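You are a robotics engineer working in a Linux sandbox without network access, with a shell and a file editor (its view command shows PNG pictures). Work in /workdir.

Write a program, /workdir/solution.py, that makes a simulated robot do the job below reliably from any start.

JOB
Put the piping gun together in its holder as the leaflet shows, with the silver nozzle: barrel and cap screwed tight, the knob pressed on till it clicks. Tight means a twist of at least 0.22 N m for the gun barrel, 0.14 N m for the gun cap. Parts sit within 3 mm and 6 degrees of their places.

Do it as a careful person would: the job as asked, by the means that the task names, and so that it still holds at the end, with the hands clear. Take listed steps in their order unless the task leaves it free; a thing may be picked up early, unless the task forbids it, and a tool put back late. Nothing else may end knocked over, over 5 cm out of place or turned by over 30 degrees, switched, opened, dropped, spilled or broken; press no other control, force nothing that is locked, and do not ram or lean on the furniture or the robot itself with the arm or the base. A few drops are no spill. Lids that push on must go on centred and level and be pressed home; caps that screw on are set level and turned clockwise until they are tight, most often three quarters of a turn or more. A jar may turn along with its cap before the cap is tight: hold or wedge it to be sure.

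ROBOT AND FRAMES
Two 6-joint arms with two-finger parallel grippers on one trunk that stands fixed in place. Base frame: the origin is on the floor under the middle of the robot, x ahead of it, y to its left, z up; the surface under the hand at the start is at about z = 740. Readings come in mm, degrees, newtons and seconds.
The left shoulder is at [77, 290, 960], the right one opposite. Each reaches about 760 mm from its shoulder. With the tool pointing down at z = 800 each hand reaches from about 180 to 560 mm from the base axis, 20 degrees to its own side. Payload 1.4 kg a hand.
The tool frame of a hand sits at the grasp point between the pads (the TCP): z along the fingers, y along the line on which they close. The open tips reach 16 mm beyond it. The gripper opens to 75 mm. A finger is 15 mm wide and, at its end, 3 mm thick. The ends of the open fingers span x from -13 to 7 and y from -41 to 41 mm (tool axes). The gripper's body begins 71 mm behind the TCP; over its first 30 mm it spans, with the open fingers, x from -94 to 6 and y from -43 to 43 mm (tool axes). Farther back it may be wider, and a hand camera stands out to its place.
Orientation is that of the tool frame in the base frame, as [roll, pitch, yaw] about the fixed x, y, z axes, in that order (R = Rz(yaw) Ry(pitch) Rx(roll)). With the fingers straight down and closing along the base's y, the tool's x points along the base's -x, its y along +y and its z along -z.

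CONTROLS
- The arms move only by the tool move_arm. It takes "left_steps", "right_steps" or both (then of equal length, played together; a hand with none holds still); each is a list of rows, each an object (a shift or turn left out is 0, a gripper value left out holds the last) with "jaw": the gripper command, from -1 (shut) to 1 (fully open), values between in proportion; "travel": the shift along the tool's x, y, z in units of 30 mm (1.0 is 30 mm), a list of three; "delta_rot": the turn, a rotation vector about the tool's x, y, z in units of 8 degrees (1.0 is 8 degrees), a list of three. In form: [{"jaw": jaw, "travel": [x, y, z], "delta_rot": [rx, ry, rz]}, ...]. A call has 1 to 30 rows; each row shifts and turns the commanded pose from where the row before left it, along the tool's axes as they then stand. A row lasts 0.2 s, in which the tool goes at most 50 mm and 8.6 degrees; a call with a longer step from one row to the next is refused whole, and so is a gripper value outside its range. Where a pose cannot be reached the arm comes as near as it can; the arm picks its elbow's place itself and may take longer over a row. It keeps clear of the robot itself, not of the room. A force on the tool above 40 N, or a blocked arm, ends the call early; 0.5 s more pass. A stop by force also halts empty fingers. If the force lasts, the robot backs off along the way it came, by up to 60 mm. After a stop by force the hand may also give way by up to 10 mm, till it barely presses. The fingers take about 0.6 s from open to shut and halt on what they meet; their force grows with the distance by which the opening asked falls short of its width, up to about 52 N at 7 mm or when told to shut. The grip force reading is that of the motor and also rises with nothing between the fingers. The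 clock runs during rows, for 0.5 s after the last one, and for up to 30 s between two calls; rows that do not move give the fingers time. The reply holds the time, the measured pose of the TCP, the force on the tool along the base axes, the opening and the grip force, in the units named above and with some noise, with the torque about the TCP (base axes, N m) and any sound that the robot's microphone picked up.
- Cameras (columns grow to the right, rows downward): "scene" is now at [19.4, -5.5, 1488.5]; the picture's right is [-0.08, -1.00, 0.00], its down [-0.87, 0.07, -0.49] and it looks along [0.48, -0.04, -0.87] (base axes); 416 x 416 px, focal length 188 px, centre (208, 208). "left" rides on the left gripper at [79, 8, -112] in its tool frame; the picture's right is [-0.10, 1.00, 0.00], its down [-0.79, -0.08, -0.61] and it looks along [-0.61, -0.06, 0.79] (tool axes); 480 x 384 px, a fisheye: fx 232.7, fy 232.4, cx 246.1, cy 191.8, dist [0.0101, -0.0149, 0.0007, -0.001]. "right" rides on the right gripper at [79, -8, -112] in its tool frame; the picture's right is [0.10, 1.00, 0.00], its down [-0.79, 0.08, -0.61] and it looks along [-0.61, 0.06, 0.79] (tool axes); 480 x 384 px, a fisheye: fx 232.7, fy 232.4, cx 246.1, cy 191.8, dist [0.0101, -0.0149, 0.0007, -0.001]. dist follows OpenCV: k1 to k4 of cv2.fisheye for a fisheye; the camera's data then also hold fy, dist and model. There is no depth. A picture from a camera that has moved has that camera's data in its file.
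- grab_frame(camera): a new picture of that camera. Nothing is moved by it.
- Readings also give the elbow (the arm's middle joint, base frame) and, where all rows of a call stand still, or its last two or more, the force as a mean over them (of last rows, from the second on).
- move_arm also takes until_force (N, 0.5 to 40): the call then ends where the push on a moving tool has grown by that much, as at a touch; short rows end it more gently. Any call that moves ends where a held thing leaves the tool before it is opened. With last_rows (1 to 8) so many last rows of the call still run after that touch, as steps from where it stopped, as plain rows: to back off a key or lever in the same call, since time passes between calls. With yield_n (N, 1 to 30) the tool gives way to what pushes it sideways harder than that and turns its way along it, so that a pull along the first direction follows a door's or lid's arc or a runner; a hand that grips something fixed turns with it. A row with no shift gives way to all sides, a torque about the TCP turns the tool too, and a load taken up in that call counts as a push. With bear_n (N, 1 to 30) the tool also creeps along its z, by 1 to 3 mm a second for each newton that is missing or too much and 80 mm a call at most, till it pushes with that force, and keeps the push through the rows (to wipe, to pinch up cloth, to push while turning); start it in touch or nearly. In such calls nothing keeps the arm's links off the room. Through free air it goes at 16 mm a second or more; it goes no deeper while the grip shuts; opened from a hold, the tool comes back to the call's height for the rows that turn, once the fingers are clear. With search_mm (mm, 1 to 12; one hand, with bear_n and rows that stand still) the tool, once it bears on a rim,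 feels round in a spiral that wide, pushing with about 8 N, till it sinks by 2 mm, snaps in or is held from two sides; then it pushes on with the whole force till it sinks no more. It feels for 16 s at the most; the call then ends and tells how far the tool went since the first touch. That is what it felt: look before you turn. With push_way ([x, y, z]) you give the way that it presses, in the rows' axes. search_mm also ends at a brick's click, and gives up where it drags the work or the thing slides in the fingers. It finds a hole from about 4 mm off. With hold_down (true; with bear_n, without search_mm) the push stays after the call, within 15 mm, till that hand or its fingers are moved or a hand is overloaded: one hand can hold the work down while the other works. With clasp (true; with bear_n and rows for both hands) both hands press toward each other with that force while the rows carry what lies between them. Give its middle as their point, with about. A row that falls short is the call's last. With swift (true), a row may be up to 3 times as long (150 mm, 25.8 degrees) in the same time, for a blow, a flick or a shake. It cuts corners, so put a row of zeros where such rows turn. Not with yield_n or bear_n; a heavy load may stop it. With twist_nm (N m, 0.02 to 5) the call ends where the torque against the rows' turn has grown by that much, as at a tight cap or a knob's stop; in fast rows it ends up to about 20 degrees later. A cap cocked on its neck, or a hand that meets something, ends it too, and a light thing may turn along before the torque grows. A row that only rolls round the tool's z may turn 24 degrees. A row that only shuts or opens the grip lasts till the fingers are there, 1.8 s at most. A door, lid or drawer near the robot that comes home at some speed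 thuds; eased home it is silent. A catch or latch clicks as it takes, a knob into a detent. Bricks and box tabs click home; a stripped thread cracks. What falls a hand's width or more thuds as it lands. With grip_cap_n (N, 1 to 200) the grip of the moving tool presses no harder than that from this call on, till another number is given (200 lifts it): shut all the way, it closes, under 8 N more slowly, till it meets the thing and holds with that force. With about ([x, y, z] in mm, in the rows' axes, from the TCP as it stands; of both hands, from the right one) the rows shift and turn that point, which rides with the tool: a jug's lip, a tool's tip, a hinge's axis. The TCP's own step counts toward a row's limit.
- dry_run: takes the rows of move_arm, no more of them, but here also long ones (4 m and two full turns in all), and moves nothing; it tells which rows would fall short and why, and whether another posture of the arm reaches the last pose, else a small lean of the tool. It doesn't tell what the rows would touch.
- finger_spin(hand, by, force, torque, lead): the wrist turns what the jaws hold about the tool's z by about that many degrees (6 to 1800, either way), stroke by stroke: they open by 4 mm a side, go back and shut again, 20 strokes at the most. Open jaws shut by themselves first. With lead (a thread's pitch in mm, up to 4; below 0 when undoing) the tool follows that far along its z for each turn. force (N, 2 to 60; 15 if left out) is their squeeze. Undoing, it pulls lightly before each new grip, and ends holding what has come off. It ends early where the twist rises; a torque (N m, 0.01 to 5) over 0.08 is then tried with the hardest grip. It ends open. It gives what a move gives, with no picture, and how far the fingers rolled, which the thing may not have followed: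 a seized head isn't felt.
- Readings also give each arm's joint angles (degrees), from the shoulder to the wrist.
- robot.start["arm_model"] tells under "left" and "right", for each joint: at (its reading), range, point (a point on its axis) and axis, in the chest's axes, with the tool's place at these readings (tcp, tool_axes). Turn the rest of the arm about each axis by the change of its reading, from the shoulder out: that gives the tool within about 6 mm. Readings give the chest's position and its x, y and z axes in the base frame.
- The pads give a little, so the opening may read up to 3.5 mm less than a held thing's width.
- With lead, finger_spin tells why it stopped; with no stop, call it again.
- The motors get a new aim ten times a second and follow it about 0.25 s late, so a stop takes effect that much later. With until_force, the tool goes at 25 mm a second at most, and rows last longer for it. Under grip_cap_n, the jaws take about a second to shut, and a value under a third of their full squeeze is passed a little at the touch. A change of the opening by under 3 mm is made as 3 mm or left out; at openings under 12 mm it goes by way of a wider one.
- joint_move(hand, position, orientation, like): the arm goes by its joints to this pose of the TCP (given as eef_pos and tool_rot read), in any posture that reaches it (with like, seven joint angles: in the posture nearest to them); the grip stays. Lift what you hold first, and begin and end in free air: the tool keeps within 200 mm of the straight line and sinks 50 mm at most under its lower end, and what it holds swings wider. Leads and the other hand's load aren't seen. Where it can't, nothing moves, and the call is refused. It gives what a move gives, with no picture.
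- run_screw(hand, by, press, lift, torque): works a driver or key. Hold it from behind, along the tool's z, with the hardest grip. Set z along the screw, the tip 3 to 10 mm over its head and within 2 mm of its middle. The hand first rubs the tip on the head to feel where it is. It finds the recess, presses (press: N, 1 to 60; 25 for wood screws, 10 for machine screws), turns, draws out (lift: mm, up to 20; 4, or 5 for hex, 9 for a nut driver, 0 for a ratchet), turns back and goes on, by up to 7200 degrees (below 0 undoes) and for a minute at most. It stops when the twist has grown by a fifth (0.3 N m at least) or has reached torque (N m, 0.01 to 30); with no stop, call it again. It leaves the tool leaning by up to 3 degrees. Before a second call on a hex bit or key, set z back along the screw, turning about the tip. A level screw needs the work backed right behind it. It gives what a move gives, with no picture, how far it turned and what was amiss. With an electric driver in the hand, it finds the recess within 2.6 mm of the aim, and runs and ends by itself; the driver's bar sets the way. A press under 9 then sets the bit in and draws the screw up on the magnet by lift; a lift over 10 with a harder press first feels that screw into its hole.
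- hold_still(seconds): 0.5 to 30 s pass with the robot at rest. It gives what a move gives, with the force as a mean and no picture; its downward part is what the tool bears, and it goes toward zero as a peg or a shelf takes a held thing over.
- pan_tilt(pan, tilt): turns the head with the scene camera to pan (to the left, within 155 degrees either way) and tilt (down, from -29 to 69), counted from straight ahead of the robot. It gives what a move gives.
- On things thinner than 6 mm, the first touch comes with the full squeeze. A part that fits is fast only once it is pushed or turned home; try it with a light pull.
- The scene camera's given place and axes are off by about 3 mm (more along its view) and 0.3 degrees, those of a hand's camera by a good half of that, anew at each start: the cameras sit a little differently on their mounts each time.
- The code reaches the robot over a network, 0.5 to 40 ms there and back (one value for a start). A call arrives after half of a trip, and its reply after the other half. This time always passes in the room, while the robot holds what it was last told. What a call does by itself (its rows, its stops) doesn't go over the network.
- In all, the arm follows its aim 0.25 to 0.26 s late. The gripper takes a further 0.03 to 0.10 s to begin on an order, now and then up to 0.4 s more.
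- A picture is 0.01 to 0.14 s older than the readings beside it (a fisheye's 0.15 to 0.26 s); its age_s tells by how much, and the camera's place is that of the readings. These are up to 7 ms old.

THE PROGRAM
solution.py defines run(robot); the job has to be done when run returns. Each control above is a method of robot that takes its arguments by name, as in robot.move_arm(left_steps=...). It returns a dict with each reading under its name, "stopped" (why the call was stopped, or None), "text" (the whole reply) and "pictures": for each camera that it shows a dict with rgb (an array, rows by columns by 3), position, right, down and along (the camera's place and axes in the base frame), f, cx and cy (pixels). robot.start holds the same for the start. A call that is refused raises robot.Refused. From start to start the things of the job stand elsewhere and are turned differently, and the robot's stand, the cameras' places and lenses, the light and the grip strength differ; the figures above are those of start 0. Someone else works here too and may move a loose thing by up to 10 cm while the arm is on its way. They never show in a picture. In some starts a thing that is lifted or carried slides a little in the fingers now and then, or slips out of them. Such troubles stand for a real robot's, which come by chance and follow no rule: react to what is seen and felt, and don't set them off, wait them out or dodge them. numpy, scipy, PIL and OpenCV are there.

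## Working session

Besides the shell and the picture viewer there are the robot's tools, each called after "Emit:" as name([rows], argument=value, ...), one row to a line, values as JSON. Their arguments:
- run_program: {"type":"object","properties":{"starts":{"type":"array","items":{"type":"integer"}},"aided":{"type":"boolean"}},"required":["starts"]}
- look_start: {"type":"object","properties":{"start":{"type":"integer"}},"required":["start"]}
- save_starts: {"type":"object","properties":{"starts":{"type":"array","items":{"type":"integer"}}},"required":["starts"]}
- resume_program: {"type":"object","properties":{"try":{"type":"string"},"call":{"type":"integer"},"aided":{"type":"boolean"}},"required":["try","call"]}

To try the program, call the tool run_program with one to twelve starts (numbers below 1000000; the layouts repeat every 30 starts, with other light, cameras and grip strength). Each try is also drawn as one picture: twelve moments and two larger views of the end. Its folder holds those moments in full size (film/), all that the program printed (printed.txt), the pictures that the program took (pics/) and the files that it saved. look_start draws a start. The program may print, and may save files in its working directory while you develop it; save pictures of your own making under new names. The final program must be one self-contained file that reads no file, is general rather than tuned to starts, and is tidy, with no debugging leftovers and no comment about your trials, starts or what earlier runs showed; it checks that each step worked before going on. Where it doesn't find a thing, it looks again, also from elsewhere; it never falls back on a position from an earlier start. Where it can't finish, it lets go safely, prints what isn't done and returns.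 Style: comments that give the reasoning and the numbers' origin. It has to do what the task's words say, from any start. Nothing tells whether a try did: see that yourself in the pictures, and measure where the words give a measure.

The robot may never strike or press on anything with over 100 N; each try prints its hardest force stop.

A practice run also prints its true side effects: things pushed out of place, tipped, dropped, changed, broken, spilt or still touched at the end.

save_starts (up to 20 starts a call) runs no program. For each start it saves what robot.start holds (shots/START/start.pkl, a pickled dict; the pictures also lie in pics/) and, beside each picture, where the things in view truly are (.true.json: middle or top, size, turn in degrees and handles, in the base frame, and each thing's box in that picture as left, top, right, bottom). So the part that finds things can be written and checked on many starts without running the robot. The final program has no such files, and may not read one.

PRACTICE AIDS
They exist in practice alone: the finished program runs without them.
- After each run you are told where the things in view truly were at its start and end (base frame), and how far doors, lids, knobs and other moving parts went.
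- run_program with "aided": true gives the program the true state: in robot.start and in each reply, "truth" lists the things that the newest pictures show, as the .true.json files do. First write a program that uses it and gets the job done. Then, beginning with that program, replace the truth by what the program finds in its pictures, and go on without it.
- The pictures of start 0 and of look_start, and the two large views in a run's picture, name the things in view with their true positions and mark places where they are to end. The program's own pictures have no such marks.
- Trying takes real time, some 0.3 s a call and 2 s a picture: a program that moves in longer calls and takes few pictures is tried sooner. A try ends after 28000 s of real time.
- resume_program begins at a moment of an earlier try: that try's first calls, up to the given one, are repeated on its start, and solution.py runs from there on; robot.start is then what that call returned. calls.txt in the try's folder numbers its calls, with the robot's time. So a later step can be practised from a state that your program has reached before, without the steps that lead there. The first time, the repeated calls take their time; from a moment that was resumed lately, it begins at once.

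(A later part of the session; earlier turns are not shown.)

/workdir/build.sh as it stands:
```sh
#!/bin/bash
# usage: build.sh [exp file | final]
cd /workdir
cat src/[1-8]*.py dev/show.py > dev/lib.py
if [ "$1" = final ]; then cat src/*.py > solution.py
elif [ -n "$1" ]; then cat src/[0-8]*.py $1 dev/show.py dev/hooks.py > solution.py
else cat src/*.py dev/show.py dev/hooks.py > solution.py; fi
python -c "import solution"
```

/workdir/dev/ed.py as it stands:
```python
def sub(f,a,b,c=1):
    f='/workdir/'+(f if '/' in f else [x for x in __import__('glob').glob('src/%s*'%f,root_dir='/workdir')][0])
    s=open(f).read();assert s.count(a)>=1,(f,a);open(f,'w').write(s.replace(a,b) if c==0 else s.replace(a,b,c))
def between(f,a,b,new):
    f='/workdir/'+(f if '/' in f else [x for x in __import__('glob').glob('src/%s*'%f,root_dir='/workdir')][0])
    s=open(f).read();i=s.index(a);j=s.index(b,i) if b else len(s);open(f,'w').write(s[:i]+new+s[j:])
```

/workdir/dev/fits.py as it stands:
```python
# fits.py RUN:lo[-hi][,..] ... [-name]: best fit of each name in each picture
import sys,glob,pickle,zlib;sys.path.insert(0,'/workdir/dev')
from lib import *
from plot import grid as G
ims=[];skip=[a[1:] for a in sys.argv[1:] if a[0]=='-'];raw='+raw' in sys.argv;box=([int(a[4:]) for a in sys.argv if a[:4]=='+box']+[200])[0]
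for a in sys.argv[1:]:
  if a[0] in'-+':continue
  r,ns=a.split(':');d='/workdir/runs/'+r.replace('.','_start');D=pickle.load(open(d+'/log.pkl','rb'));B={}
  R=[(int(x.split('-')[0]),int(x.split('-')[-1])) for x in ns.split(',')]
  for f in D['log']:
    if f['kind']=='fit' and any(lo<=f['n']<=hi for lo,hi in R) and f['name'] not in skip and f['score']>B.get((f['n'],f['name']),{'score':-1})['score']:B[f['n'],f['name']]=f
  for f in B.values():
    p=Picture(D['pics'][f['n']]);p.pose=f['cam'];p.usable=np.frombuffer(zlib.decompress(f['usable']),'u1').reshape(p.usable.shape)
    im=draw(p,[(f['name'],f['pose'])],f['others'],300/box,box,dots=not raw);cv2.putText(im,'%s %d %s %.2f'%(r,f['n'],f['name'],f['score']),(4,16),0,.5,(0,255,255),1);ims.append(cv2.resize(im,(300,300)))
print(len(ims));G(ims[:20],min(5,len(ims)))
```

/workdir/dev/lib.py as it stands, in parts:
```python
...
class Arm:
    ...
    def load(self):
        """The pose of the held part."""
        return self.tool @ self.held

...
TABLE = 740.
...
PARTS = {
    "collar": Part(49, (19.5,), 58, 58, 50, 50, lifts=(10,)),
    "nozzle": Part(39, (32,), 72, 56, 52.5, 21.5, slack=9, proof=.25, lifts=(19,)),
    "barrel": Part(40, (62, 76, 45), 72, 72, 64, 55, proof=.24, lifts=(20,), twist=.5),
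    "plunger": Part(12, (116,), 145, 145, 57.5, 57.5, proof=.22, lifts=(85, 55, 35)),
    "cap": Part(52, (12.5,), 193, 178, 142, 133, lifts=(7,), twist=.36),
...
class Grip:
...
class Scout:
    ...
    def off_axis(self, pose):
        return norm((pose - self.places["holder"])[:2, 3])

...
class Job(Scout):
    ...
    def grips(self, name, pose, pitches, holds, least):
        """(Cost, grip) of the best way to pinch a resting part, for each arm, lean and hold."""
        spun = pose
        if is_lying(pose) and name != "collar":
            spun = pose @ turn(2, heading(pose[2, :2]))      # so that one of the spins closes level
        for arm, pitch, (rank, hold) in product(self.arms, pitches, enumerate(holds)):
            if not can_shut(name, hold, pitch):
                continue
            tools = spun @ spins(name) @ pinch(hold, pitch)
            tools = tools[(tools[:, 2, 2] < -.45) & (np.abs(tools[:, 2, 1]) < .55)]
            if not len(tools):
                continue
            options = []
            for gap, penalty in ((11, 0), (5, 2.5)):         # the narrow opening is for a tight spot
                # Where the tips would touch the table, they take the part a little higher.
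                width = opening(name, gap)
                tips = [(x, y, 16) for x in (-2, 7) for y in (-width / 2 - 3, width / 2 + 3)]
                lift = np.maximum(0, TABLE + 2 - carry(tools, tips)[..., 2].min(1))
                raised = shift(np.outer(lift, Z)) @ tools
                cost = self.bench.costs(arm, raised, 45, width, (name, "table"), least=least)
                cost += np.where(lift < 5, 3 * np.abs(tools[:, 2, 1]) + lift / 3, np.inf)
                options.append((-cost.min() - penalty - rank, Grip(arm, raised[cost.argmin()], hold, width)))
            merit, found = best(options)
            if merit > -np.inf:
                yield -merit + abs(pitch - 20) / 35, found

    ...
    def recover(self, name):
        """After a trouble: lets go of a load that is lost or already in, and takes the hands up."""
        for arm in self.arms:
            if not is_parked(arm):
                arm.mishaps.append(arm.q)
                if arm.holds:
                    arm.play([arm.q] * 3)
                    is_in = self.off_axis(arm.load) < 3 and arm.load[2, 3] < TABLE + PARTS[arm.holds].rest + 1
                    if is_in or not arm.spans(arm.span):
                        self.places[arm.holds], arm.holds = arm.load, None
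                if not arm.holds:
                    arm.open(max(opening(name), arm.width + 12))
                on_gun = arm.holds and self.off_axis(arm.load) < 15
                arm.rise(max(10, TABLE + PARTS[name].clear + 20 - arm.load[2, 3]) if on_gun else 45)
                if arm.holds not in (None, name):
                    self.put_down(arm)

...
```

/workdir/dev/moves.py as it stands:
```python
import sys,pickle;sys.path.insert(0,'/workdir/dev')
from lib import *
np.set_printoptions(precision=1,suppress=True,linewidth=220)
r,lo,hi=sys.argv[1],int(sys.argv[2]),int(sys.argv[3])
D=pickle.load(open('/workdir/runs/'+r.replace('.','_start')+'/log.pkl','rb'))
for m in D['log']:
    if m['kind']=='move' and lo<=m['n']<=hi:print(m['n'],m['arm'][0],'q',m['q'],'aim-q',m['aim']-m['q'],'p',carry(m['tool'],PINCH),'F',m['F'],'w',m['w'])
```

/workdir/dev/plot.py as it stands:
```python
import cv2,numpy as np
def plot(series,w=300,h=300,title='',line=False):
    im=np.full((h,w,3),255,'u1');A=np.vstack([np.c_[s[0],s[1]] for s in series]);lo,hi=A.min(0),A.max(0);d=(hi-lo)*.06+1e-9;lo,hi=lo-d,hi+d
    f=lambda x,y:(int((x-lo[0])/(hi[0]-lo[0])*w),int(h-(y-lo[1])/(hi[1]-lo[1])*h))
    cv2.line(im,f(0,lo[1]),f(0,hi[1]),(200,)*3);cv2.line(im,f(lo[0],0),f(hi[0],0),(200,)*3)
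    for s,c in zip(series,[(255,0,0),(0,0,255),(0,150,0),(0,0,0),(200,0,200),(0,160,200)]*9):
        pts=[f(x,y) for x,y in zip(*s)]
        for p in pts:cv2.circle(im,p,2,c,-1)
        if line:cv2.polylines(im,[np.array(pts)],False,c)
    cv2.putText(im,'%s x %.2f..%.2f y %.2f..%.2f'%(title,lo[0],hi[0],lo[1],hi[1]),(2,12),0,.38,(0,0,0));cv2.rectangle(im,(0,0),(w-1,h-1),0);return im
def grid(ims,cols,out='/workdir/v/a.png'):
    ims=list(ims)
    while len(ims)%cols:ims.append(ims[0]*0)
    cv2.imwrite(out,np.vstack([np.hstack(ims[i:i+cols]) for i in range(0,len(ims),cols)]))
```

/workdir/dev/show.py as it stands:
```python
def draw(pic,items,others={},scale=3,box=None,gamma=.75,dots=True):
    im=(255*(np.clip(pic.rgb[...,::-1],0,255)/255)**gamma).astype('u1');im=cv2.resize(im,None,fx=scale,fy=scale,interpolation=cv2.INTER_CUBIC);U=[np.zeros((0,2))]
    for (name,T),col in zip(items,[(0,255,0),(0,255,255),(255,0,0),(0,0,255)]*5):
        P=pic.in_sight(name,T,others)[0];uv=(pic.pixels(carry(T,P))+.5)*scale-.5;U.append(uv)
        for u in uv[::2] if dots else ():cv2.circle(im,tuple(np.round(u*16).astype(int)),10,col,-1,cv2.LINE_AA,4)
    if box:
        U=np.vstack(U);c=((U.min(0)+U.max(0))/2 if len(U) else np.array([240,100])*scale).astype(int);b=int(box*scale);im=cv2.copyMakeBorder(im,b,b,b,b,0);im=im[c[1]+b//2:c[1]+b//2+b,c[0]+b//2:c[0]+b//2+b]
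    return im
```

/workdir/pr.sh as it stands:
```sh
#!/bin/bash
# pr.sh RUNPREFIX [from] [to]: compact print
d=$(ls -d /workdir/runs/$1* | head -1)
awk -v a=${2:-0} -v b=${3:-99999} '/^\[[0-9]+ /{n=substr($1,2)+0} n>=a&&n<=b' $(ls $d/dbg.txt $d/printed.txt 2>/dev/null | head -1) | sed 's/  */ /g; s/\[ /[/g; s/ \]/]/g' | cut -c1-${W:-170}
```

Emit:
resume_program(try="035_start217", call=261, aided=true)

```text
start 217: the program ran to its end; ended at 696 s after 179 calls; force stops 0; side effects: none; picture: runs/044_start217/film.png
truly, at the start (base frame, mm): gun collar middle [226.0, 4.0, 752.0], turned 164.0 degrees; round nozzle middle [237.0, -82.0, 757.0], turned 139.0 degrees; gun plunger middle [546.0, -50.0, 807.0], turned -179.0 degrees; dose sleeve middle [528.0, -148.0, 751.0], turned 116.0 degrees; gun barrel middle [444.0, -11.0, 760.0], turned 101.0 degrees; gun cap middle [432.0, -193.0, 749.0], turned 106.0 degrees; gun knob middle [562.0, -248.0, 752.0], turned 5.0 degrees; star nozzle middle [375.0, 104.0, 762.0], turned -90.0 degrees; nozzle block middle [375.0, 140.0, 750.0], turned -90.0 degrees; mill crank middle [290.0, 440.0, 749.0], turned 0.0 degrees; leaflet middle [723.0, -13.0, 873.0], turned -89.0 degrees
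truly, at the end (base frame, mm): gun collar middle [385.0, -50.0, 802.0], turned 88.0 degrees; gun plunger middle [546.0, -50.0, 807.0], turned -179.0 degrees; dose sleeve middle [528.0, -148.0, 751.0], turned 116.0 degrees; gun barrel middle [385.0, -50.0, 840.0], turned 88.0 degrees; gun cap middle [432.0, -193.0, 749.0], turned 106.0 degrees; gun knob middle [562.0, -248.0, 752.0], turned 5.0 degrees; thumb nut middle [280.0, 525.0, 748.0], turned -90.0 degrees; mill crank middle [290.0, 440.0, 749.0], turned 0.0 degrees; thumb nut middle [280.0, 585.0, 748.0], turned -90.0 degrees; long shaft roller middle [403.0, 482.0, 770.0], turned 16.0 degrees; roller rest middle [445.0, 505.0, 747.0], turned -90.0 degrees; short shaft roller middle [487.0, 505.0, 770.0], turned 1.0 degrees; flour drawer middle [315.0, 870.0, 761.0], turned -90.0 degrees
```

```bash
cd /workdir && PYTHONPATH=dev python - <<'E'
from ed import *
sub('80','''                    is_in = self.off_axis(arm.load) < 3 and arm.load[2, 3] < TABLE + PARTS[arm.holds].rest + 1
''','''                    is_in = self.off_axis(arm.load) < 3 and arm.load[2, 3] < TABLE + PARTS[name].rest + 1
''')
sub('80','''                options.append((-cost.min() - penalty - rank, Grip(arm, raised[cost.argmin()], hold, width)))
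''','''                grip = Grip(arm, raised[cost.argmin()], hold, width)
                options.append((-cost.min() - penalty - rank, grip))
''')
E
awk 'length>108 {print FILENAME": "FNR": "length}' src/*.py; ./build.sh
```

```text
(no output)
```

Emit:
run_program(starts=[300,301,302,303,304,305,306,307,308,309,310,311], aided=true)

```text
start 300: the program ran to its end; ended at 862 s after 653 calls; force stops 0; side effects: none; picture: runs/045_start300/film.png
truly, at the start (base frame, mm): gun collar middle [531.0, 153.0, 752.0], turned -13.0 degrees; round nozzle middle [599.0, 1.0, 757.0], turned -54.0 degrees; gun plunger middle [312.0, -96.0, 807.0], turned -128.0 degrees; dose sleeve middle [398.0, -134.0, 751.0], turned -141.0 degrees; gun barrel middle [290.0, 85.0, 760.0], turned -85.0 degrees; gun cap middle [374.0, -243.0, 749.0], turned 12.0 degrees; gun knob middle [538.0, -53.0, 752.0], turned -97.0 degrees; star nozzle middle [425.0, 154.0, 762.0], turned -90.0 degrees; nozzle block middle [425.0, 190.0, 750.0], turned -90.0 degrees; mill crank middle [340.0, 490.0, 749.0], turned 0.0 degrees
truly, at the end (base frame, mm): gun collar middle [435.0, 0.0, 802.0], turned -32.0 degrees; gun plunger middle [435.0, 0.0, 865.0], turned -130.0 degrees; dose sleeve middle [435.0, 1.0, 902.0], turned -124.0 degrees; gun barrel middle [435.0, 0.0, 840.0], turned 126.0 degrees; gun cap middle [435.0, 0.0, 882.0], turned 41.0 degrees; gun knob middle [435.0, 0.0, 935.0], turned -86.0 degrees; thumb nut middle [330.0, 575.0, 748.0], turned -90.0 degrees; mill crank middle [340.0, 490.0, 749.0], turned 0.0 degrees; thumb nut middle [330.0, 635.0, 748.0], turned -90.0 degrees; long shaft roller middle [453.0, 532.0, 770.0], turned 16.0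 degrees; roller rest middle [495.0, 555.0, 747.0], turned -90.0 degrees; short shaft roller middle [537.0, 555.0, 770.0], turned 1.0 degrees; nozzle block middle [425.0, 190.0, 750.0], turned -90.0 degrees
653 The piping gun is put together.

start 301: the program ran to its end; ended at 850 s after 675 calls; force stops 0; side effects: none; picture: runs/045_start301/film.png
truly, at the start (base frame, mm): gun collar middle [217.0, 272.0, 752.0], turned 170.0 degrees; round nozzle middle [509.0, -23.0, 757.0], turned 4.0 degrees; gun plunger middle [281.0, -94.0, 807.0], turned -115.0 degrees; dose sleeve middle [270.0, -40.0, 751.0], turned 147.0 degrees; gun barrel middle [463.0, -159.0, 760.0], turned 36.0 degrees; gun cap middle [344.0, -234.0, 749.0], turned 108.0 degrees; gun knob middle [289.0, 146.0, 752.0], turned -38.0 degrees; star nozzle middle [375.0, 204.0, 762.0], turned -90.0 degrees; nozzle block middle [375.0, 240.0, 750.0], turned -90.0 degrees; mill crank middle [290.0, 540.0, 749.0], turned 0.0 degrees; leaflet middle [697.0, 108.0, 873.0], turned -90.0 degrees; long shaft roller middle [403.0, 582.0, 770.0], turned 16.0 degrees
truly, at the end (base frame, mm): gun collar middle [385.0, 50.0, 802.0], turned -151.0 degrees; dose sleeve middle [385.0, 50.0, 902.0], turned 138.0 degrees; gun barrel middle [385.0, 50.0, 840.0], turned -71.0 degrees; gun cap middle [385.0, 50.0, 882.0], turned 146.0 degrees; gun knob middle [384.0, 50.0, 935.0], turned -39.0 degrees; mill crank middle [290.0, 540.0, 749.0], turned 0.0 degrees; thumb nut middle [280.0, 625.0, 748.0], turned -90.0 degrees; long shaft roller middle [403.0, 582.0, 770.0], turned 16.0 degrees; thumb nut middle [280.0, 685.0, 748.0], turned -90.0 degrees; roller rest middle [445.0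, 605.0, 747.0], turned -90.0 degrees; short shaft roller middle [487.0, 605.0, 770.0], turned 1.0 degrees; nozzle block middle [375.0, 240.0, 750.0], turned -90.0 degrees; star nozzle middle [375.0, 204.0, 762.0], turned -90.0 degrees
675 The piping gun is put together.

start 302: the program ran to its end; ended at 900 s after 678 calls; force stops 0; side effects: none; picture: runs/045_start302/film.png
truly, at the start (base frame, mm): gun collar middle [373.0, -8.0, 752.0], turned 73.0 degrees; round nozzle middle [576.0, 298.0, 757.0], turned -15.0 degrees; gun plunger middle [437.0, -147.0, 807.0], turned 70.0 degrees; dose sleeve middle [283.0, -126.0, 751.0], turned -35.0 degrees; gun barrel middle [360.0, 206.0, 760.0], turned -125.0 degrees; gun cap middle [573.0, 93.0, 749.0], turned -10.0 degrees; gun knob middle [370.0, -184.0, 752.0], turned -70.0 degrees; mill crank middle [390.0, 490.0, 749.0], turned 0.0 degrees; thumb nut middle [380.0, 575.0, 748.0], turned -90.0 degrees; thumb nut middle [380.0, 635.0, 748.0], turned -90.0 degrees; long shaft roller middle [503.0, 532.0, 770.0], turned 16.0 degrees; roller rest middle [545.0, 555.0, 747.0], turned -90.0 degrees; nozzle block middle [475.0, 190.0, 750.0], turned -90.0 degrees; short shaft roller middle [587.0, 555.0, 770.0], turned 1.0 degrees; star nozzle middle [475.0, 154.0, 762.0], turned -90.0 degrees
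truly, at the end (base frame, mm): gun collar middle [485.0, 0.0, 802.0], turned 28.0 degrees; gun plunger middle [485.0, 0.0, 865.0], turned 90.0 degrees; dose sleeve middle [485.0, 1.0, 902.0], turned -45.0 degrees; gun barrel middle [485.0, 0.0, 840.0], turned 144.0 degrees; gun cap middle [485.0, 0.0, 882.0], turned -51.0 degrees; gun knob middle [485.0, 0.0, 935.0], turned -49.0 degrees; mill crank middle [390.0, 490.0, 749.0], turned 0.0 degrees; long shaft roller middle [503.0, 532.0, 770.0], turned 16.0 degrees; roller rest middle [545.0, 555.0, 747.0], turned -90.0 degrees; short shaft roller middle [587.0, 555.0, 770.0], turned 1.0 degrees
160 Trouble: stopped in row 8 (left hand): the held thing left the tool; the commanded pose is now the measured one.
678 The piping gun is put together.

start 303: the program ran to its end; ended at 874 s after 671 calls; force stops 0; side effects: none; picture: runs/045_start303/film.png
truly, at the start (base frame, mm): gun collar middle [289.0, 327.0, 752.0], turned -89.0 degrees; round nozzle middle [257.0, -18.0, 757.0], turned -74.0 degrees; gun plunger middle [463.0, -245.0, 807.0], turned 172.0 degrees; dose sleeve middle [222.0, -92.0, 751.0], turned 59.0 degrees; gun barrel middle [529.0, 105.0, 760.0], turned 64.0 degrees; gun cap middle [402.0, -128.0, 749.0], turned -121.0 degrees; gun knob middle [280.0, 187.0, 752.0], turned 20.0 degrees; star nozzle middle [375.0, 204.0, 762.0], turned -90.0 degrees; nozzle block middle [375.0, 240.0, 750.0], turned -90.0 degrees; mill crank middle [290.0, 540.0, 749.0], turned 0.0 degrees; long shaft roller middle [403.0, 582.0, 770.0], turned 16.0 degrees; thumb nut middle [280.0, 625.0, 748.0], turned -90.0 degrees; roller rest middle [445.0, 605.0, 747.0], turned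 -90.0 degrees
truly, at the end (base frame, mm): gun collar middle [385.0, 50.0, 802.0], turned -32.0 degrees; dose sleeve middle [385.0, 50.0, 902.0], turned 140.0 degrees; gun barrel middle [385.0, 50.0, 840.0], turned -175.0 degrees; gun cap middle [385.0, 50.0, 882.0], turned -93.0 degrees; gun knob middle [385.0, 51.0, 935.0], turned 30.0 degrees; mill crank middle [290.0, 540.0, 749.0], turned 0.0 degrees; thumb nut middle [280.0, 625.0, 748.0], turned -90.0 degrees; long shaft roller middle [403.0, 582.0, 770.0], turned 16.0 degrees; thumb nut middle [280.0, 685.0, 748.0], turned -90.0 degrees; roller rest middle [445.0, 605.0, 747.0], turned -90.0 degrees; short shaft roller middle [487.0, 605.0, 770.0], turned 1.0 degrees; nozzle block middle [375.0, 240.0, 750.0], turned -90.0 degrees; star nozzle middle [375.0, 204.0, 762.0], turned -90.0 degrees
55 Trouble: the collar is no longer there.
671 The piping gun is put together.

start 304: the program ran to its end; ended at 894 s after 677 calls; force stops 0; side effects: none; picture: runs/045_start304/film.png
truly, at the start (base frame, mm): gun collar middle [294.0, 84.0, 752.0], turned -58.0 degrees; round nozzle middle [525.0, 167.0, 757.0], turned -180.0 degrees; gun plunger middle [583.0, 41.0, 807.0], turned 57.0 degrees; dose sleeve middle [365.0, 102.0, 751.0], turned -136.0 degrees; gun barrel middle [399.0, -90.0, 760.0], turned -151.0 degrees; gun cap middle [542.0, -197.0, 749.0], turned 71.0 degrees; gun knob middle [311.0, -234.0, 752.0], turned -17.0 degrees; mill crank middle [340.0, 540.0, 749.0], turned 0.0 degrees; thumb nut middle [330.0, 625.0, 748.0], turned -90.0 degrees; long shaft roller middle [453.0, 582.0, 770.0], turned 16.0 degrees; thumb nut middle [330.0, 685.0, 748.0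], turned -90.0 degrees; nozzle block middle [425.0, 240.0, 750.0], turned -90.0 degrees; star nozzle middle [425.0, 204.0, 762.0], turned -90.0 degrees; roller rest middle [495.0, 605.0, 747.0], turned -90.0 degrees; short shaft roller middle [537.0, 605.0, 770.0], turned 1.0 degrees
truly, at the end (base frame, mm): gun collar middle [435.0, 50.0, 802.0], turned -92.0 degrees; dose sleeve middle [435.0, 50.0, 902.0], turned -137.0 degrees; gun barrel middle [435.0, 50.0, 840.0], turned 127.0 degrees; gun cap middle [435.0, 50.0, 882.0], turned 111.0 degrees; gun knob middle [435.0, 51.0, 935.0], turned 3.0 degrees; mill crank middle [340.0, 540.0, 749.0], turned 0.0 degrees; thumb nut middle [330.0, 625.0, 748.0], turned -90.0 degrees; thumb nut middle [330.0, 685.0, 748.0], turned -90.0 degrees; long shaft roller middle [453.0, 582.0, 770.0], turned 16.0 degrees; roller rest middle [495.0, 605.0, 747.0], turned -90.0 degrees; short shaft roller middle [537.0, 605.0, 770.0], turned 1.0 degrees; nozzle block middle [425.0, 240.0, 750.0], turned -90.0 degrees; star nozzle middle [425.0, 204.0, 762.0], turned -90.0 degrees
53 Trouble: the collar is no longer there.
677 The piping gun is put together.

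start 305: the program ran to its end; ended at 879 s after 689 calls; force stops 0; side effects: none; picture: runs/045_start305/film.png
truly, at the start (base frame, mm): gun collar middle [473.0, 388.0, 752.0], turned 59.0 degrees; round nozzle middle [256.0, 192.0, 757.0], turned -68.0 degrees; gun plunger middle [524.0, 190.0, 807.0], turned -43.0 degrees; dose sleeve middle [507.0, -225.0, 751.0], turned -170.0 degrees; gun barrel middle [418.0, -23.0, 760.0], turned 22.0 degrees; gun cap middle [502.0, -72.0, 749.0], turned -131.0 degrees; gun knob middle [520.0, 109.0, 752.0], turned 130.0 degrees; star nozzle middle [375.0, 204.0, 762.0], turned -90.0 degrees; nozzle block middle [375.0, 240.0, 750.0], turned -90.0 degrees; mill crank middle [290.0, 540.0, 749.0], turned 0.0 degrees; long shaft roller middle [403.0, 582.0, 770.0], turned 16.0 degrees; thumb nut middle [280.0, 625.0, 748.0], turned -90.0 degrees; roller rest middle [445.0, 605.0, 747.0], turned -90.0 degrees; short shaft roller middle [487.0, 605.0, 770.0], turned 1.0 degrees
truly, at the end (base frame, mm): gun collar middle [385.0, 50.0, 802.0], turned -32.0 degrees; dose sleeve middle [385.0, 50.0, 902.0], turned -128.0 degrees; gun barrel middle [385.0, 50.0, 840.0], turned -100.0 degrees; gun cap middle [385.0, 50.0, 882.0], turned -112.0 degrees; gun knob middle [385.0, 50.0, 935.0], turned 91.0 degrees; mill crank middle [290.0, 540.0, 749.0], turned 0.0 degrees; thumb nut middle [280.0, 625.0, 748.0], turned -90.0 degrees; long shaft roller middle [403.0, 582.0, 770.0], turned 16.0 degrees; thumb nut middle [280.0, 685.0, 748.0], turned -90.0 degrees; roller rest middle [445.0, 605.0, 747.0], turned -90.0 degrees; short shaft roller middle [487.0, 605.0, 770.0], turned 1.0 degrees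; nozzle block middle [375.0, 240.0, 750.0], turned -90.0 degrees; star nozzle middle [375.0, 204.0, 762.0], turned -90.0 degrees
566 Trouble: the sleeve is no longer there.
689 The piping gun is put together.

start 306: the program ran to its end; ended at 900 s after 681 calls; force stops 0; side effects: none; picture: runs/045_start306/film.png
truly, at the start (base frame, mm): gun collar middle [259.0, 166.0, 752.0], turned -59.0 degrees; round nozzle middle [587.0, 93.0, 757.0], turned 11.0 degrees; gun plunger middle [295.0, -152.0, 807.0], turned 18.0 degrees; dose sleeve middle [408.0, -85.0, 751.0], turned -145.0 degrees; gun barrel middle [565.0, -38.0, 760.0], turned 59.0 degrees; gun cap middle [526.0, -134.0, 749.0], turned 13.0 degrees; gun knob middle [261.0, 25.0, 752.0], turned 96.0 degrees; mill crank middle [340.0, 490.0, 749.0], turned 0.0 degrees; thumb nut middle [330.0, 575.0, 748.0], turned -90.0 degrees; thumb nut middle [330.0, 635.0, 748.0], turned -90.0 degrees; long shaft roller middle [453.0, 532.0, 770.0], turned 16.0 degrees; star nozzle middle [425.0, 154.0, 762.0], turned -90.0 degrees; roller rest middle [495.0, 555.0, 747.0], turned -90.0 degrees; short shaft roller middle [537.0, 555.0, 770.0], turned 1.0 degrees; nozzle block middle [425.0, 190.0, 750.0], turned -90.0 degrees
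truly, at the end (base frame, mm): gun collar middle [435.0, 1.0, 802.0], turned -30.0 degrees; dose sleeve middle [435.0, 1.0, 902.0], turned -144.0 degrees; gun barrel middle [435.0, 1.0, 840.0], turned 136.0 degrees; gun cap middle [435.0, 1.0, 882.0], turned 35.0 degrees; gun knob middle [434.0, 1.0, 935.0], turned 113.0 degrees; thumb nut middle [330.0, 575.0, 748.0], turned -90.0 degrees; mill crank middle [340.0, 490.0, 749.0], turned 0.0 degrees; thumb nut middle [330.0, 635.0, 748.0], turned -90.0 degrees; long shaft roller middle [453.0, 532.0, 770.0], turned 16.0 degrees; roller rest middle [495.0, 555.0, 747.0], turned -90.0 degrees; short shaft roller middle [537.0, 555.0, 770.0], turned 1.0 degrees
681 The piping gun is put together.

start 307: the program ran to its end; ended at 877 s after 660 calls; force stops 0; side effects: none; picture: runs/045_start307/film.png
truly, at the start (base frame, mm): gun collar middle [226.0, 4.0, 752.0], turned 164.0 degrees; round nozzle middle [237.0, -82.0, 757.0], turned 139.0 degrees; gun plunger middle [546.0, -50.0, 807.0], turned -179.0 degrees; dose sleeve middle [528.0, -148.0, 751.0], turned 116.0 degrees; gun barrel middle [444.0, -11.0, 760.0], turned 101.0 degrees; gun cap middle [432.0, -193.0, 749.0], turned 106.0 degrees; gun knob middle [562.0, -248.0, 752.0], turned 5.0 degrees; star nozzle middle [375.0, 104.0, 762.0], turned -90.0 degrees; nozzle block middle [375.0, 140.0, 750.0], turned -90.0 degrees; mill crank middle [290.0, 440.0, 749.0], turned 0.0 degrees
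truly, at the end (base frame, mm): gun collar middle [385.0, -50.0, 802.0], turned 88.0 degrees; round nozzle middle [386.0, -50.0, 778.0], turned 103.0 degrees; gun plunger middle [385.0, -50.0, 865.0], turned -160.0 degrees; dose sleeve middle [385.0, -49.0, 902.0], turned 135.0 degrees; gun barrel middle [385.0, -50.0, 840.0], turned -132.0 degrees; gun cap middle [385.0, -50.0, 882.0], turned 133.0 degrees; gun knob middle [385.0, -50.0, 935.0], turned 24.0 degrees; thumb nut middle [280.0, 525.0, 748.0], turned -90.0 degrees; mill crank middle [290.0, 440.0, 749.0], turned 0.0 degrees; thumb nut middle [280.0, 585.0, 748.0], turned -90.0 degrees; long shaft roller middle [403.0, 482.0, 770.0], turned 16.0 degrees; roller rest middle [445.0, 505.0, 747.0], turned -90.0 degrees; short shaft roller middle [487.0, 505.0, 770.0], turned 1.0 degrees
660 The piping gun is put together.

start 308: the program ran to its end; ended at 866 s after 660 calls; force stops 0; side effects: none; picture: runs/045_start308/film.png
truly, at the start (base frame, mm): gun collar middle [445.0, -259.0, 752.0], turned 130.0 degrees; round nozzle middle [287.0, 34.0, 757.0], turned 157.0 degrees; gun plunger middle [352.0, -321.0, 807.0], turned 87.0 degrees; dose sleeve middle [475.0, -331.0, 751.0], turned -121.0 degrees; gun barrel middle [529.0, -65.0, 760.0], turned -120.0 degrees; gun cap middle [245.0, -160.0, 749.0], turned 40.0 degrees; gun knob middle [364.0, -234.0, 752.0], turned 94.0 degrees; star nozzle middle [375.0, 54.0, 762.0], turned -90.0 degrees; nozzle block middle [375.0, 90.0, 750.0], turned -90.0 degrees
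truly, at the end (base frame, mm): gun collar middle [385.0, -100.0, 802.0], turned -152.0 degrees; round nozzle middle [385.0, -101.0, 778.0], turned 118.0 degrees; gun plunger middle [384.0, -100.0, 865.0], turned 120.0 degrees; dose sleeve middle [385.0, -100.0, 902.0], turned -93.0 degrees; gun barrel middle [385.0, -100.0, 840.0], turned -86.0 degrees; gun cap middle [385.0, -100.0, 882.0], turned 8.0 degrees; gun knob middle [384.0, -100.0, 935.0], turned 115.0 degrees; thumb nut middle [280.0, 535.0, 748.0], turned -90.0 degrees; thumb nut middle [280.0, 475.0, 748.0], turned -90.0 degrees; mill crank middle [290.0, 390.0, 749.0], turned 0.0 degrees; long shaft roller middle [403.0, 432.0, 770.0], turned 16.0 degrees; roller rest middle [445.0, 455.0, 747.0], turned -90.0 degrees; short shaft roller middle [487.0, 455.0, 770.0], turned 1.0 degrees; flour drawer middle [315.0, 820.0, 761.0], turned -90.0 degrees
660 The piping gun is put together.

start 309: the program ran to its end; ended at 1035 s after 808 calls; force stops 0; side effects: none; picture: runs/045_start309/film.png
truly, at the start (base frame, mm): gun collar middle [326.0, 135.0, 752.0], turned -37.0 degrees; round nozzle middle [478.0, 406.0, 757.0], turned -23.0 degrees; gun plunger middle [591.0, 44.0, 807.0], turned -58.0 degrees; dose sleeve middle [279.0, -107.0, 751.0], turned 172.0 degrees; gun barrel middle [349.0, 249.0, 760.0], turned -102.0 degrees; gun cap middle [519.0, -56.0, 749.0], turned 168.0 degrees; gun knob middle [282.0, -25.0, 752.0], turned -149.0 degrees; star nozzle middle [425.0, 204.0, 762.0], turned -90.0 degrees; nozzle block middle [425.0, 240.0, 750.0], turned -90.0 degrees; mill crank middle [340.0, 540.0, 749.0], turned 0.0 degrees; long shaft roller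 middle [453.0, 582.0, 770.0], turned 16.0 degrees; thumb nut middle [330.0, 625.0, 748.0], turned -90.0 degrees
truly, at the end (base frame, mm): gun collar middle [435.0, 50.0, 802.0], turned -32.0 degrees; dose sleeve middle [436.0, 50.0, 902.0], turned 174.0 degrees; gun barrel middle [435.0, 50.0, 840.0], turned 123.0 degrees; gun cap middle [435.0, 50.0, 882.0], turned -172.0 degrees; gun knob middle [435.0, 50.0, 935.0], turned -107.0 degrees; mill crank middle [340.0, 540.0, 749.0], turned 0.0 degrees; thumb nut middle [330.0, 625.0, 748.0], turned -90.0 degrees; thumb nut middle [330.0, 685.0, 748.0], turned -90.0 degrees; long shaft roller middle [453.0, 582.0, 770.0], turned 16.0 degrees; roller rest middle [495.0, 605.0, 747.0], turned -90.0 degrees; nozzle block middle [422.0, 241.0, 750.0], turned -89.0 degrees; short shaft roller middle [537.0, 605.0, 770.0], turned 1.0 degrees; star nozzle middle [424.0, 205.0, 762.0], turned -98.0 degrees
54 Trouble: the collar is no longer there.
121 Trouble: stopped in row 15 (left hand): the held thing left the tool; the commanded pose is now the measured one.
150 Trouble: the fingers have not got the nozzle.
808 The piping gun is put together.

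start 310: the program ran to its end; ended at 465 s after 262 calls; force stops 0; side effects: none; picture: runs/045_start310/film.png
truly, at the start (base frame, mm): gun collar middle [302.0, -204.0, 752.0], turned -85.0 degrees; round nozzle middle [264.0, 28.0, 757.0], turned 122.0 degrees; gun plunger middle [350.0, -108.0, 807.0], turned -93.0 degrees; dose sleeve middle [500.0, -108.0, 751.0], turned -106.0 degrees; gun barrel middle [535.0, 138.0, 760.0], turned 64.0 degrees; gun cap middle [593.0, 16.0, 749.0], turned 126.0 degrees; gun knob middle [568.0, -193.0, 752.0], turned 169.0 degrees; mill crank middle [340.0, 440.0, 749.0], turned 0.0 degrees; thumb nut middle [330.0, 525.0, 748.0], turned -90.0 degrees; long shaft roller middle [453.0, 482.0, 770.0], turned 16.0 degrees; thumb nut middle [330.0, 585.0, 748.0], turned -90.0 degrees; roller rest middle [495.0, 505.0, 747.0], turned -90.0 degrees; short shaft roller middle [537.0, 505.0, 770.0], turned 1.0 degrees; nozzle block middle [425.0, 140.0, 750.0], turned -90.0 degrees; star nozzle middle [425.0, 104.0, 762.0], turned -90.0 degrees
truly, at the end (base frame, mm): gun collar middle [435.0, -49.0, 802.0], turned -90.0 degrees; round nozzle middle [227.0, -66.0, 752.0], turned -40.0 degrees; gun plunger middle [350.0, -108.0, 807.0], turned -93.0 degrees; dose sleeve middle [500.0, -108.0, 751.0], turned -106.0 degrees; gun barrel middle [535.0, 138.0, 760.0], turned 64.0 degrees; gun cap middle [593.0, 16.0, 749.0], turned 126.0 degrees; gun knob middle [568.0, -193.0, 752.0], turned 169.0 degrees; thumb nut middle [330.0, 525.0, 748.0], turned -90.0 degrees; thumb nut middle [330.0, 585.0, 748.0], turned -90.0 degrees; mill crank middle [340.0, 440.0, 749.0], turned 0.0 degrees; long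 shaft roller middle [453.0, 482.0, 770.0], turned 16.0 degrees; roller rest middle [495.0, 505.0, 747.0], turned -90.0 degrees; short shaft roller middle [537.0, 505.0, 770.0], turned 1.0 degrees
104 Trouble: the nozzle is no longer there.
122 Trouble: the nozzle is no longer there.
141 Trouble: the nozzle is no longer there.
156 Trouble: the nozzle is no longer there.
175 Trouble: the nozzle is no longer there.
191 Trouble: the nozzle is no longer there.
209 Trouble: the nozzle is no longer there.
224 Trouble: the nozzle is no longer there.
240 Trouble: the nozzle is no longer there.
258 Trouble: the nozzle is no longer there.
258 Stopped: the nozzle could not be fitted.
262 Not done: nozzle, barrel, plunger, cap, sleeve, knob.

start 311: the program ran to its end; ended at 870 s after 658 calls; force stops 0; side effects: none; picture: runs/045_start311/film.png
truly, at the start (base frame, mm): gun collar middle [331.0, 44.0, 752.0], turned 161.0 degrees; round nozzle middle [515.0, 209.0, 757.0], turned 72.0 degrees; gun plunger middle [310.0, -246.0, 807.0], turned 75.0 degrees; dose sleeve middle [469.0, -241.0, 751.0], turned 70.0 degrees; gun barrel middle [552.0, -47.0, 760.0], turned 85.0 degrees; gun cap middle [620.0, -240.0, 749.0], turned 33.0 degrees; gun knob middle [308.0, -80.0, 752.0], turned 116.0 degrees; star nozzle middle [425.0, 154.0, 762.0], turned -90.0 degrees; nozzle block middle [425.0, 190.0, 750.0], turned -90.0 degrees
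truly, at the end (base frame, mm): gun collar middle [435.0, 0.0, 802.0], turned 148.0 degrees; gun plunger middle [435.0, 0.0, 865.0], turned 115.0 degrees; dose sleeve middle [436.0, 0.0, 902.0], turned 123.0 degrees; gun barrel middle [435.0, 0.0, 840.0], turned 55.0 degrees; gun cap middle [435.0, 0.0, 882.0], turned 53.0 degrees; gun knob middle [435.0, 0.0, 935.0], turned 107.0 degrees; mill crank middle [340.0, 490.0, 749.0], turned 0.0 degrees; thumb nut middle [330.0, 575.0, 748.0], turned -90.0 degrees; thumb nut middle [330.0, 635.0, 748.0], turned -90.0 degrees; long shaft roller middle [453.0, 532.0, 770.0], turned 16.0 degrees; roller rest middle [495.0, 555.0, 747.0], turned -90.0 degrees; short shaft roller middle [537.0, 555.0, 770.0], turned 1.0 degrees; nozzle block middle [425.0, 190.0, 750.0], turned -90.0 degrees
541 Trouble: the sleeve is no longer there.
658 The piping gun is put together.
```

```bash
cd /workdir && W=190 ./pr.sh 045_start310 88 195 | grep -v "SNAP\|> find\|> survey\|< add\|> recover\|> add\|< pick"
```

```text
[88 155] . collar [-0. -0.1 50.2] tilt [-0.3 -0.1] spin -0.1 lead [-0.8 -0.1 -1.7] F [1.7, 2.1, 1.7] Mz -0.03 w 48.10 34.00
[89 156] . collar [-0.6 -0.2 49.5] tilt [-0.3 -0.2] spin -0.1 lead [-0.2 -0. -1.] F [0.0, -1.0, 0.6] Mz -0.03 w 63.20 0.10
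[90 157] > confirm collar 54 right
[92 158] fit holder 0.57 d [-0.48 0.45 0.15 0.05 0.01 0.1] mid [441.7 -48.2 769.] tilt 0.0 
[92 158] fit collar 0.77 d [0. 0.16 0.25 -0.03 -0.18 -0.35] mid [442.1 -48.5 801.3] tilt 0.2 [435.0, -49.0, 802.0] yaw -90.0 tilt 0
[92 158] < confirm True
[92 158] PRINT The collar is in place.
[95 165] > inspect nozzle
[98 173] around 1.00 overlap 0.94
[98 173] recognise nozzle [269.5 29.7 758.1] tilt 0 head 109 truth [264.0, 28.0, 757.0] yaw 122.0 tilt 0
[98 173] < inspect True
[98 173] > pick nozzle
[101 179] fit nozzle 0.82 d [0.25 0.32 -0.41 0.17 0.12 0.] mid [269.8 29.9 757.7] tilt 0.2 [264.0, 28.0, 757.0] yaw 122.0 tilt 0
[104 181] fit nozzle 0.01 d [0.24 0.6 -0.07 0. -0. -0.] mid [276.1 24.5 757.6] tilt 0.2 [227.0, -66.0, 752.0] yaw -40.0 tilt 68
[104 181] PRINT Trouble: the nozzle is no longer there.
[110 191] > inspect nozzle
[113 199] around 1.00 overlap 0.83
[113 199] recognise nozzle [231.7 -65.6 751.6] tilt 67 head 175 truth [227.0, -66.0, 752.0] yaw -40.0 tilt 68
[116 202] around 0.99 overlap 0.87
[116 202] recognise nozzle [233.3 -63.7 751.] tilt 67 head 175 truth [227.0, -66.0, 752.0] yaw -40.0 tilt 68
[116 202] < inspect True
[116 202] > pick nozzle
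[119 207] fit nozzle 0.19 d [-0.53 0.01 -1.08 -0.18 0.08 0.08] mid [232.5 -63.6 751.] tilt 67.1 [227.0, -66.0, 752.0] yaw -40.0 tilt 68
[122 209] fit nozzle 0.00 d [0. 0. 0. 0. 0. 0.] mid [234.5 -65.6 751.] tilt 67.1 [227.0, -66.0, 752.0] yaw -40.0 tilt 68
[122 209] PRINT Trouble: the nozzle is no longer there.
[128 219] > inspect nozzle
[132 229] around 0.94 overlap 0.56
[132 229] recognise nozzle [233.6 -64.9 751.9] tilt 67 head 175 truth [227.0, -66.0, 752.0] yaw -40.0 tilt 68
[135 237] around 0.93 overlap 0.84
[135 237] recognise nozzle [233. -63.4 751.3] tilt 67 head 176 truth [227.0, -66.0, 752.0] yaw -40.0 tilt 68
[135 237] < inspect True
[135 237] > pick nozzle
[138 241] fit nozzle 0.24 d [0.36 1.59 -1.04 1.87 -1.08 -0.91] mid [232.1 -64.4 751.3] tilt 66.9 [227.0, -66.0, 752.0] yaw -40.0 tilt 68
[141 243] fit nozzle 0.00 d [0. 0. 0. 0. 0. 0.] mid [230.1 -60.4 751.3] tilt 66.9 [227.0, -66.0, 752.0] yaw -40.0 tilt 68
[141 243] PRINT Trouble: the nozzle is no longer there.
[147 253] > inspect nozzle
[150 262] around 1.00 overlap 0.80
[150 262] recognise nozzle [232.2 -64.9 751.8] tilt 67 head 175 truth [227.0, -66.0, 752.0] yaw -40.0 tilt 68
[153 266] around 0.99 overlap 0.87
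[153 266] recognise nozzle [233.2 -63.9 750.8] tilt 67 head 175 truth [227.0, -66.0, 752.0] yaw -40.0 tilt 68
[153 266] < inspect True
[153 266] > pick nozzle
[156 270] fit nozzle 0.15 d [-0.55 -1.54 0.57 -1.29 0.74 0.62] mid [232.7 -62.6 750.7] tilt 67.2 [227.0, -66.0, 752.0] yaw -40.0 tilt 68
[156 270] PRINT Trouble: the nozzle is no longer there.
[162 280] > inspect nozzle
[166 290] recognise nozzle None truth [227.0, -66.0, 752.0] yaw -40.0 tilt 68
[169 296] around 1.00 overlap 0.81
[169 296] recognise nozzle [231.7 -64.7 751.6] tilt 67 head 175 truth [227.0, -66.0, 752.0] yaw -40.0 tilt 68
[172 299] around 0.99 overlap 0.88
[172 299] recognise nozzle [233.1 -63.7 750.8] tilt 67 head 175 truth [227.0, -66.0, 752.0] yaw -40.0 tilt 68
[172 299] < inspect True
[172 299] > pick nozzle
[175 304] fit nozzle 0.02 d [-0.11 0.02 -0.22 -0.22 0.13 0.11] mid [233.3 -69.8 750.8] tilt 67.1 [227.0, -66.0, 752.0] yaw -40.0 tilt 68
[175 304] PRINT Trouble: the nozzle is no longer there.
[181 313] > inspect nozzle
[184 322] around 0.98 overlap 0.82
[184 322] recognise nozzle [233.2 -63.9 751.2] tilt 67 head 176 truth [227.0, -66.0, 752.0] yaw -40.0 tilt 68
[188 336] around 1.00 overlap 0.78
[188 336] recognise nozzle [231.1 -64.6 751.8] tilt 67 head 175 truth [227.0, -66.0, 752.0] yaw -40.0 tilt 68
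[188 336] < inspect True
[188 336] > pick nozzle
[191 341] fit nozzle 0.07 d [-0.52 -0.68 -0.14 0.36 -0.21 -0.17] mid [237.4 -59.7 751.8] tilt 67.1 [227.0, -66.0, 752.0] yaw -40.0 tilt 68
[191 341] PRINT Trouble: the nozzle is no longer there.
```

```bash
cd /workdir && python dev/fits.py 045.310:101-141 +raw >/dev/null; python dev/moves.py 045.310 98 124 | cut -c1-170
```

```text
99 l q [ 51.5  16.4 122.7  23.   86.4  -1.9] aim-q [ 0.2 -0.6  0.5 -0.2  0.1 -0.4] p [270.2  29.4 817. ] F [1.3, 0.1, 0.1] w 61.1
102 l q [ 51.5  19.5 125.1  16.7  86.5  -1.9] aim-q [ 0.1  0.2  0.4 -0.4  0.1 -0.4] p [271.2  28.6 793.9] F [0.4, -0.1, 0.6] w 61.1
105 l q [ 51.5  19.5 125.2  16.9  86.5  -2. ] aim-q [ 0.   0.  -0.   0.1  0.   0. ] p [270.8  29.1 793.6] F [0.3, 0.1, 0.7] w 61.1
106 l q [ 51.5  19.5 125.2  16.9  86.5  -2. ] aim-q [ 0.   0.  -0.   0.1  0.   0. ] p [270.8  29.1 793.6] F [-0.5, 0.1, 0.5] w 73.1
107 l q [ 51.5  13.7 121.4  26.9  86.5  -2. ] aim-q [-0.1 -0.3 -0.5  0.4 -0.  -0.1] p [268.9  30.7 834.7] F [0.7, 0.1, -0.4] w 73.1
108 l q [-49.8   0.4 100.2  70.2  89.9   0.1] aim-q [-0.2 -0.4 -0.2 -0.2  0.1 -0.1] p [233.8 512.  983.3] F [0.5, -0.9, -0.4] w 73.1
111 r q [52.6 30.1 94.5 61.2 85.9 21.9] aim-q [ 0.3  0.4 -0.  -0.2  0.   0.4] p [250.7 -45.2 857.6] F [-0.8, 0.1, -0.2] w 74.9
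114 r q [ 57.7   3.3 131.8  27.1  94.1  23.6] aim-q [ 0.3 -0.3  0.1 -0.2  0.2 -0.2] p [227.9 -75.5 833.8] F [0.3, 1.4, -1.9] w 74.9
117 r q [ 54.6  14.4 127.8  30.6  91.7  61.6] aim-q [-0.2  0.5 -0.5  0.5 -0.1  0.5] p [218.2 -62.9 802.3] F [0.0, -0.8, -0.7] w 61.1
120 r q [ 54.5  18.7 129.5  24.6  91.6  61.7] aim-q [ 0.   0.5  0.  -0.   0.1  0.6] p [219.2 -61.6 777.2] F [-0.1, -0.8, 1.1] w 61.1
123 r q [ 54.5  18.7 129.5  24.7  91.6  61.9] aim-q [ 0.  -0.   0.  -0.1 -0.   0.1] p [219.1 -61.8 777.3] F [0.5, 0.0, -0.3] w 61.1
124 r q [ 54.5  18.7 129.5  24.7  91.6  61.9] aim-q [ 0.  -0.   0.  -0.1 -0.   0.1] p [219.1 -61.8 777.3] F [0.4, 0.1, 0.6] w 73.1
```

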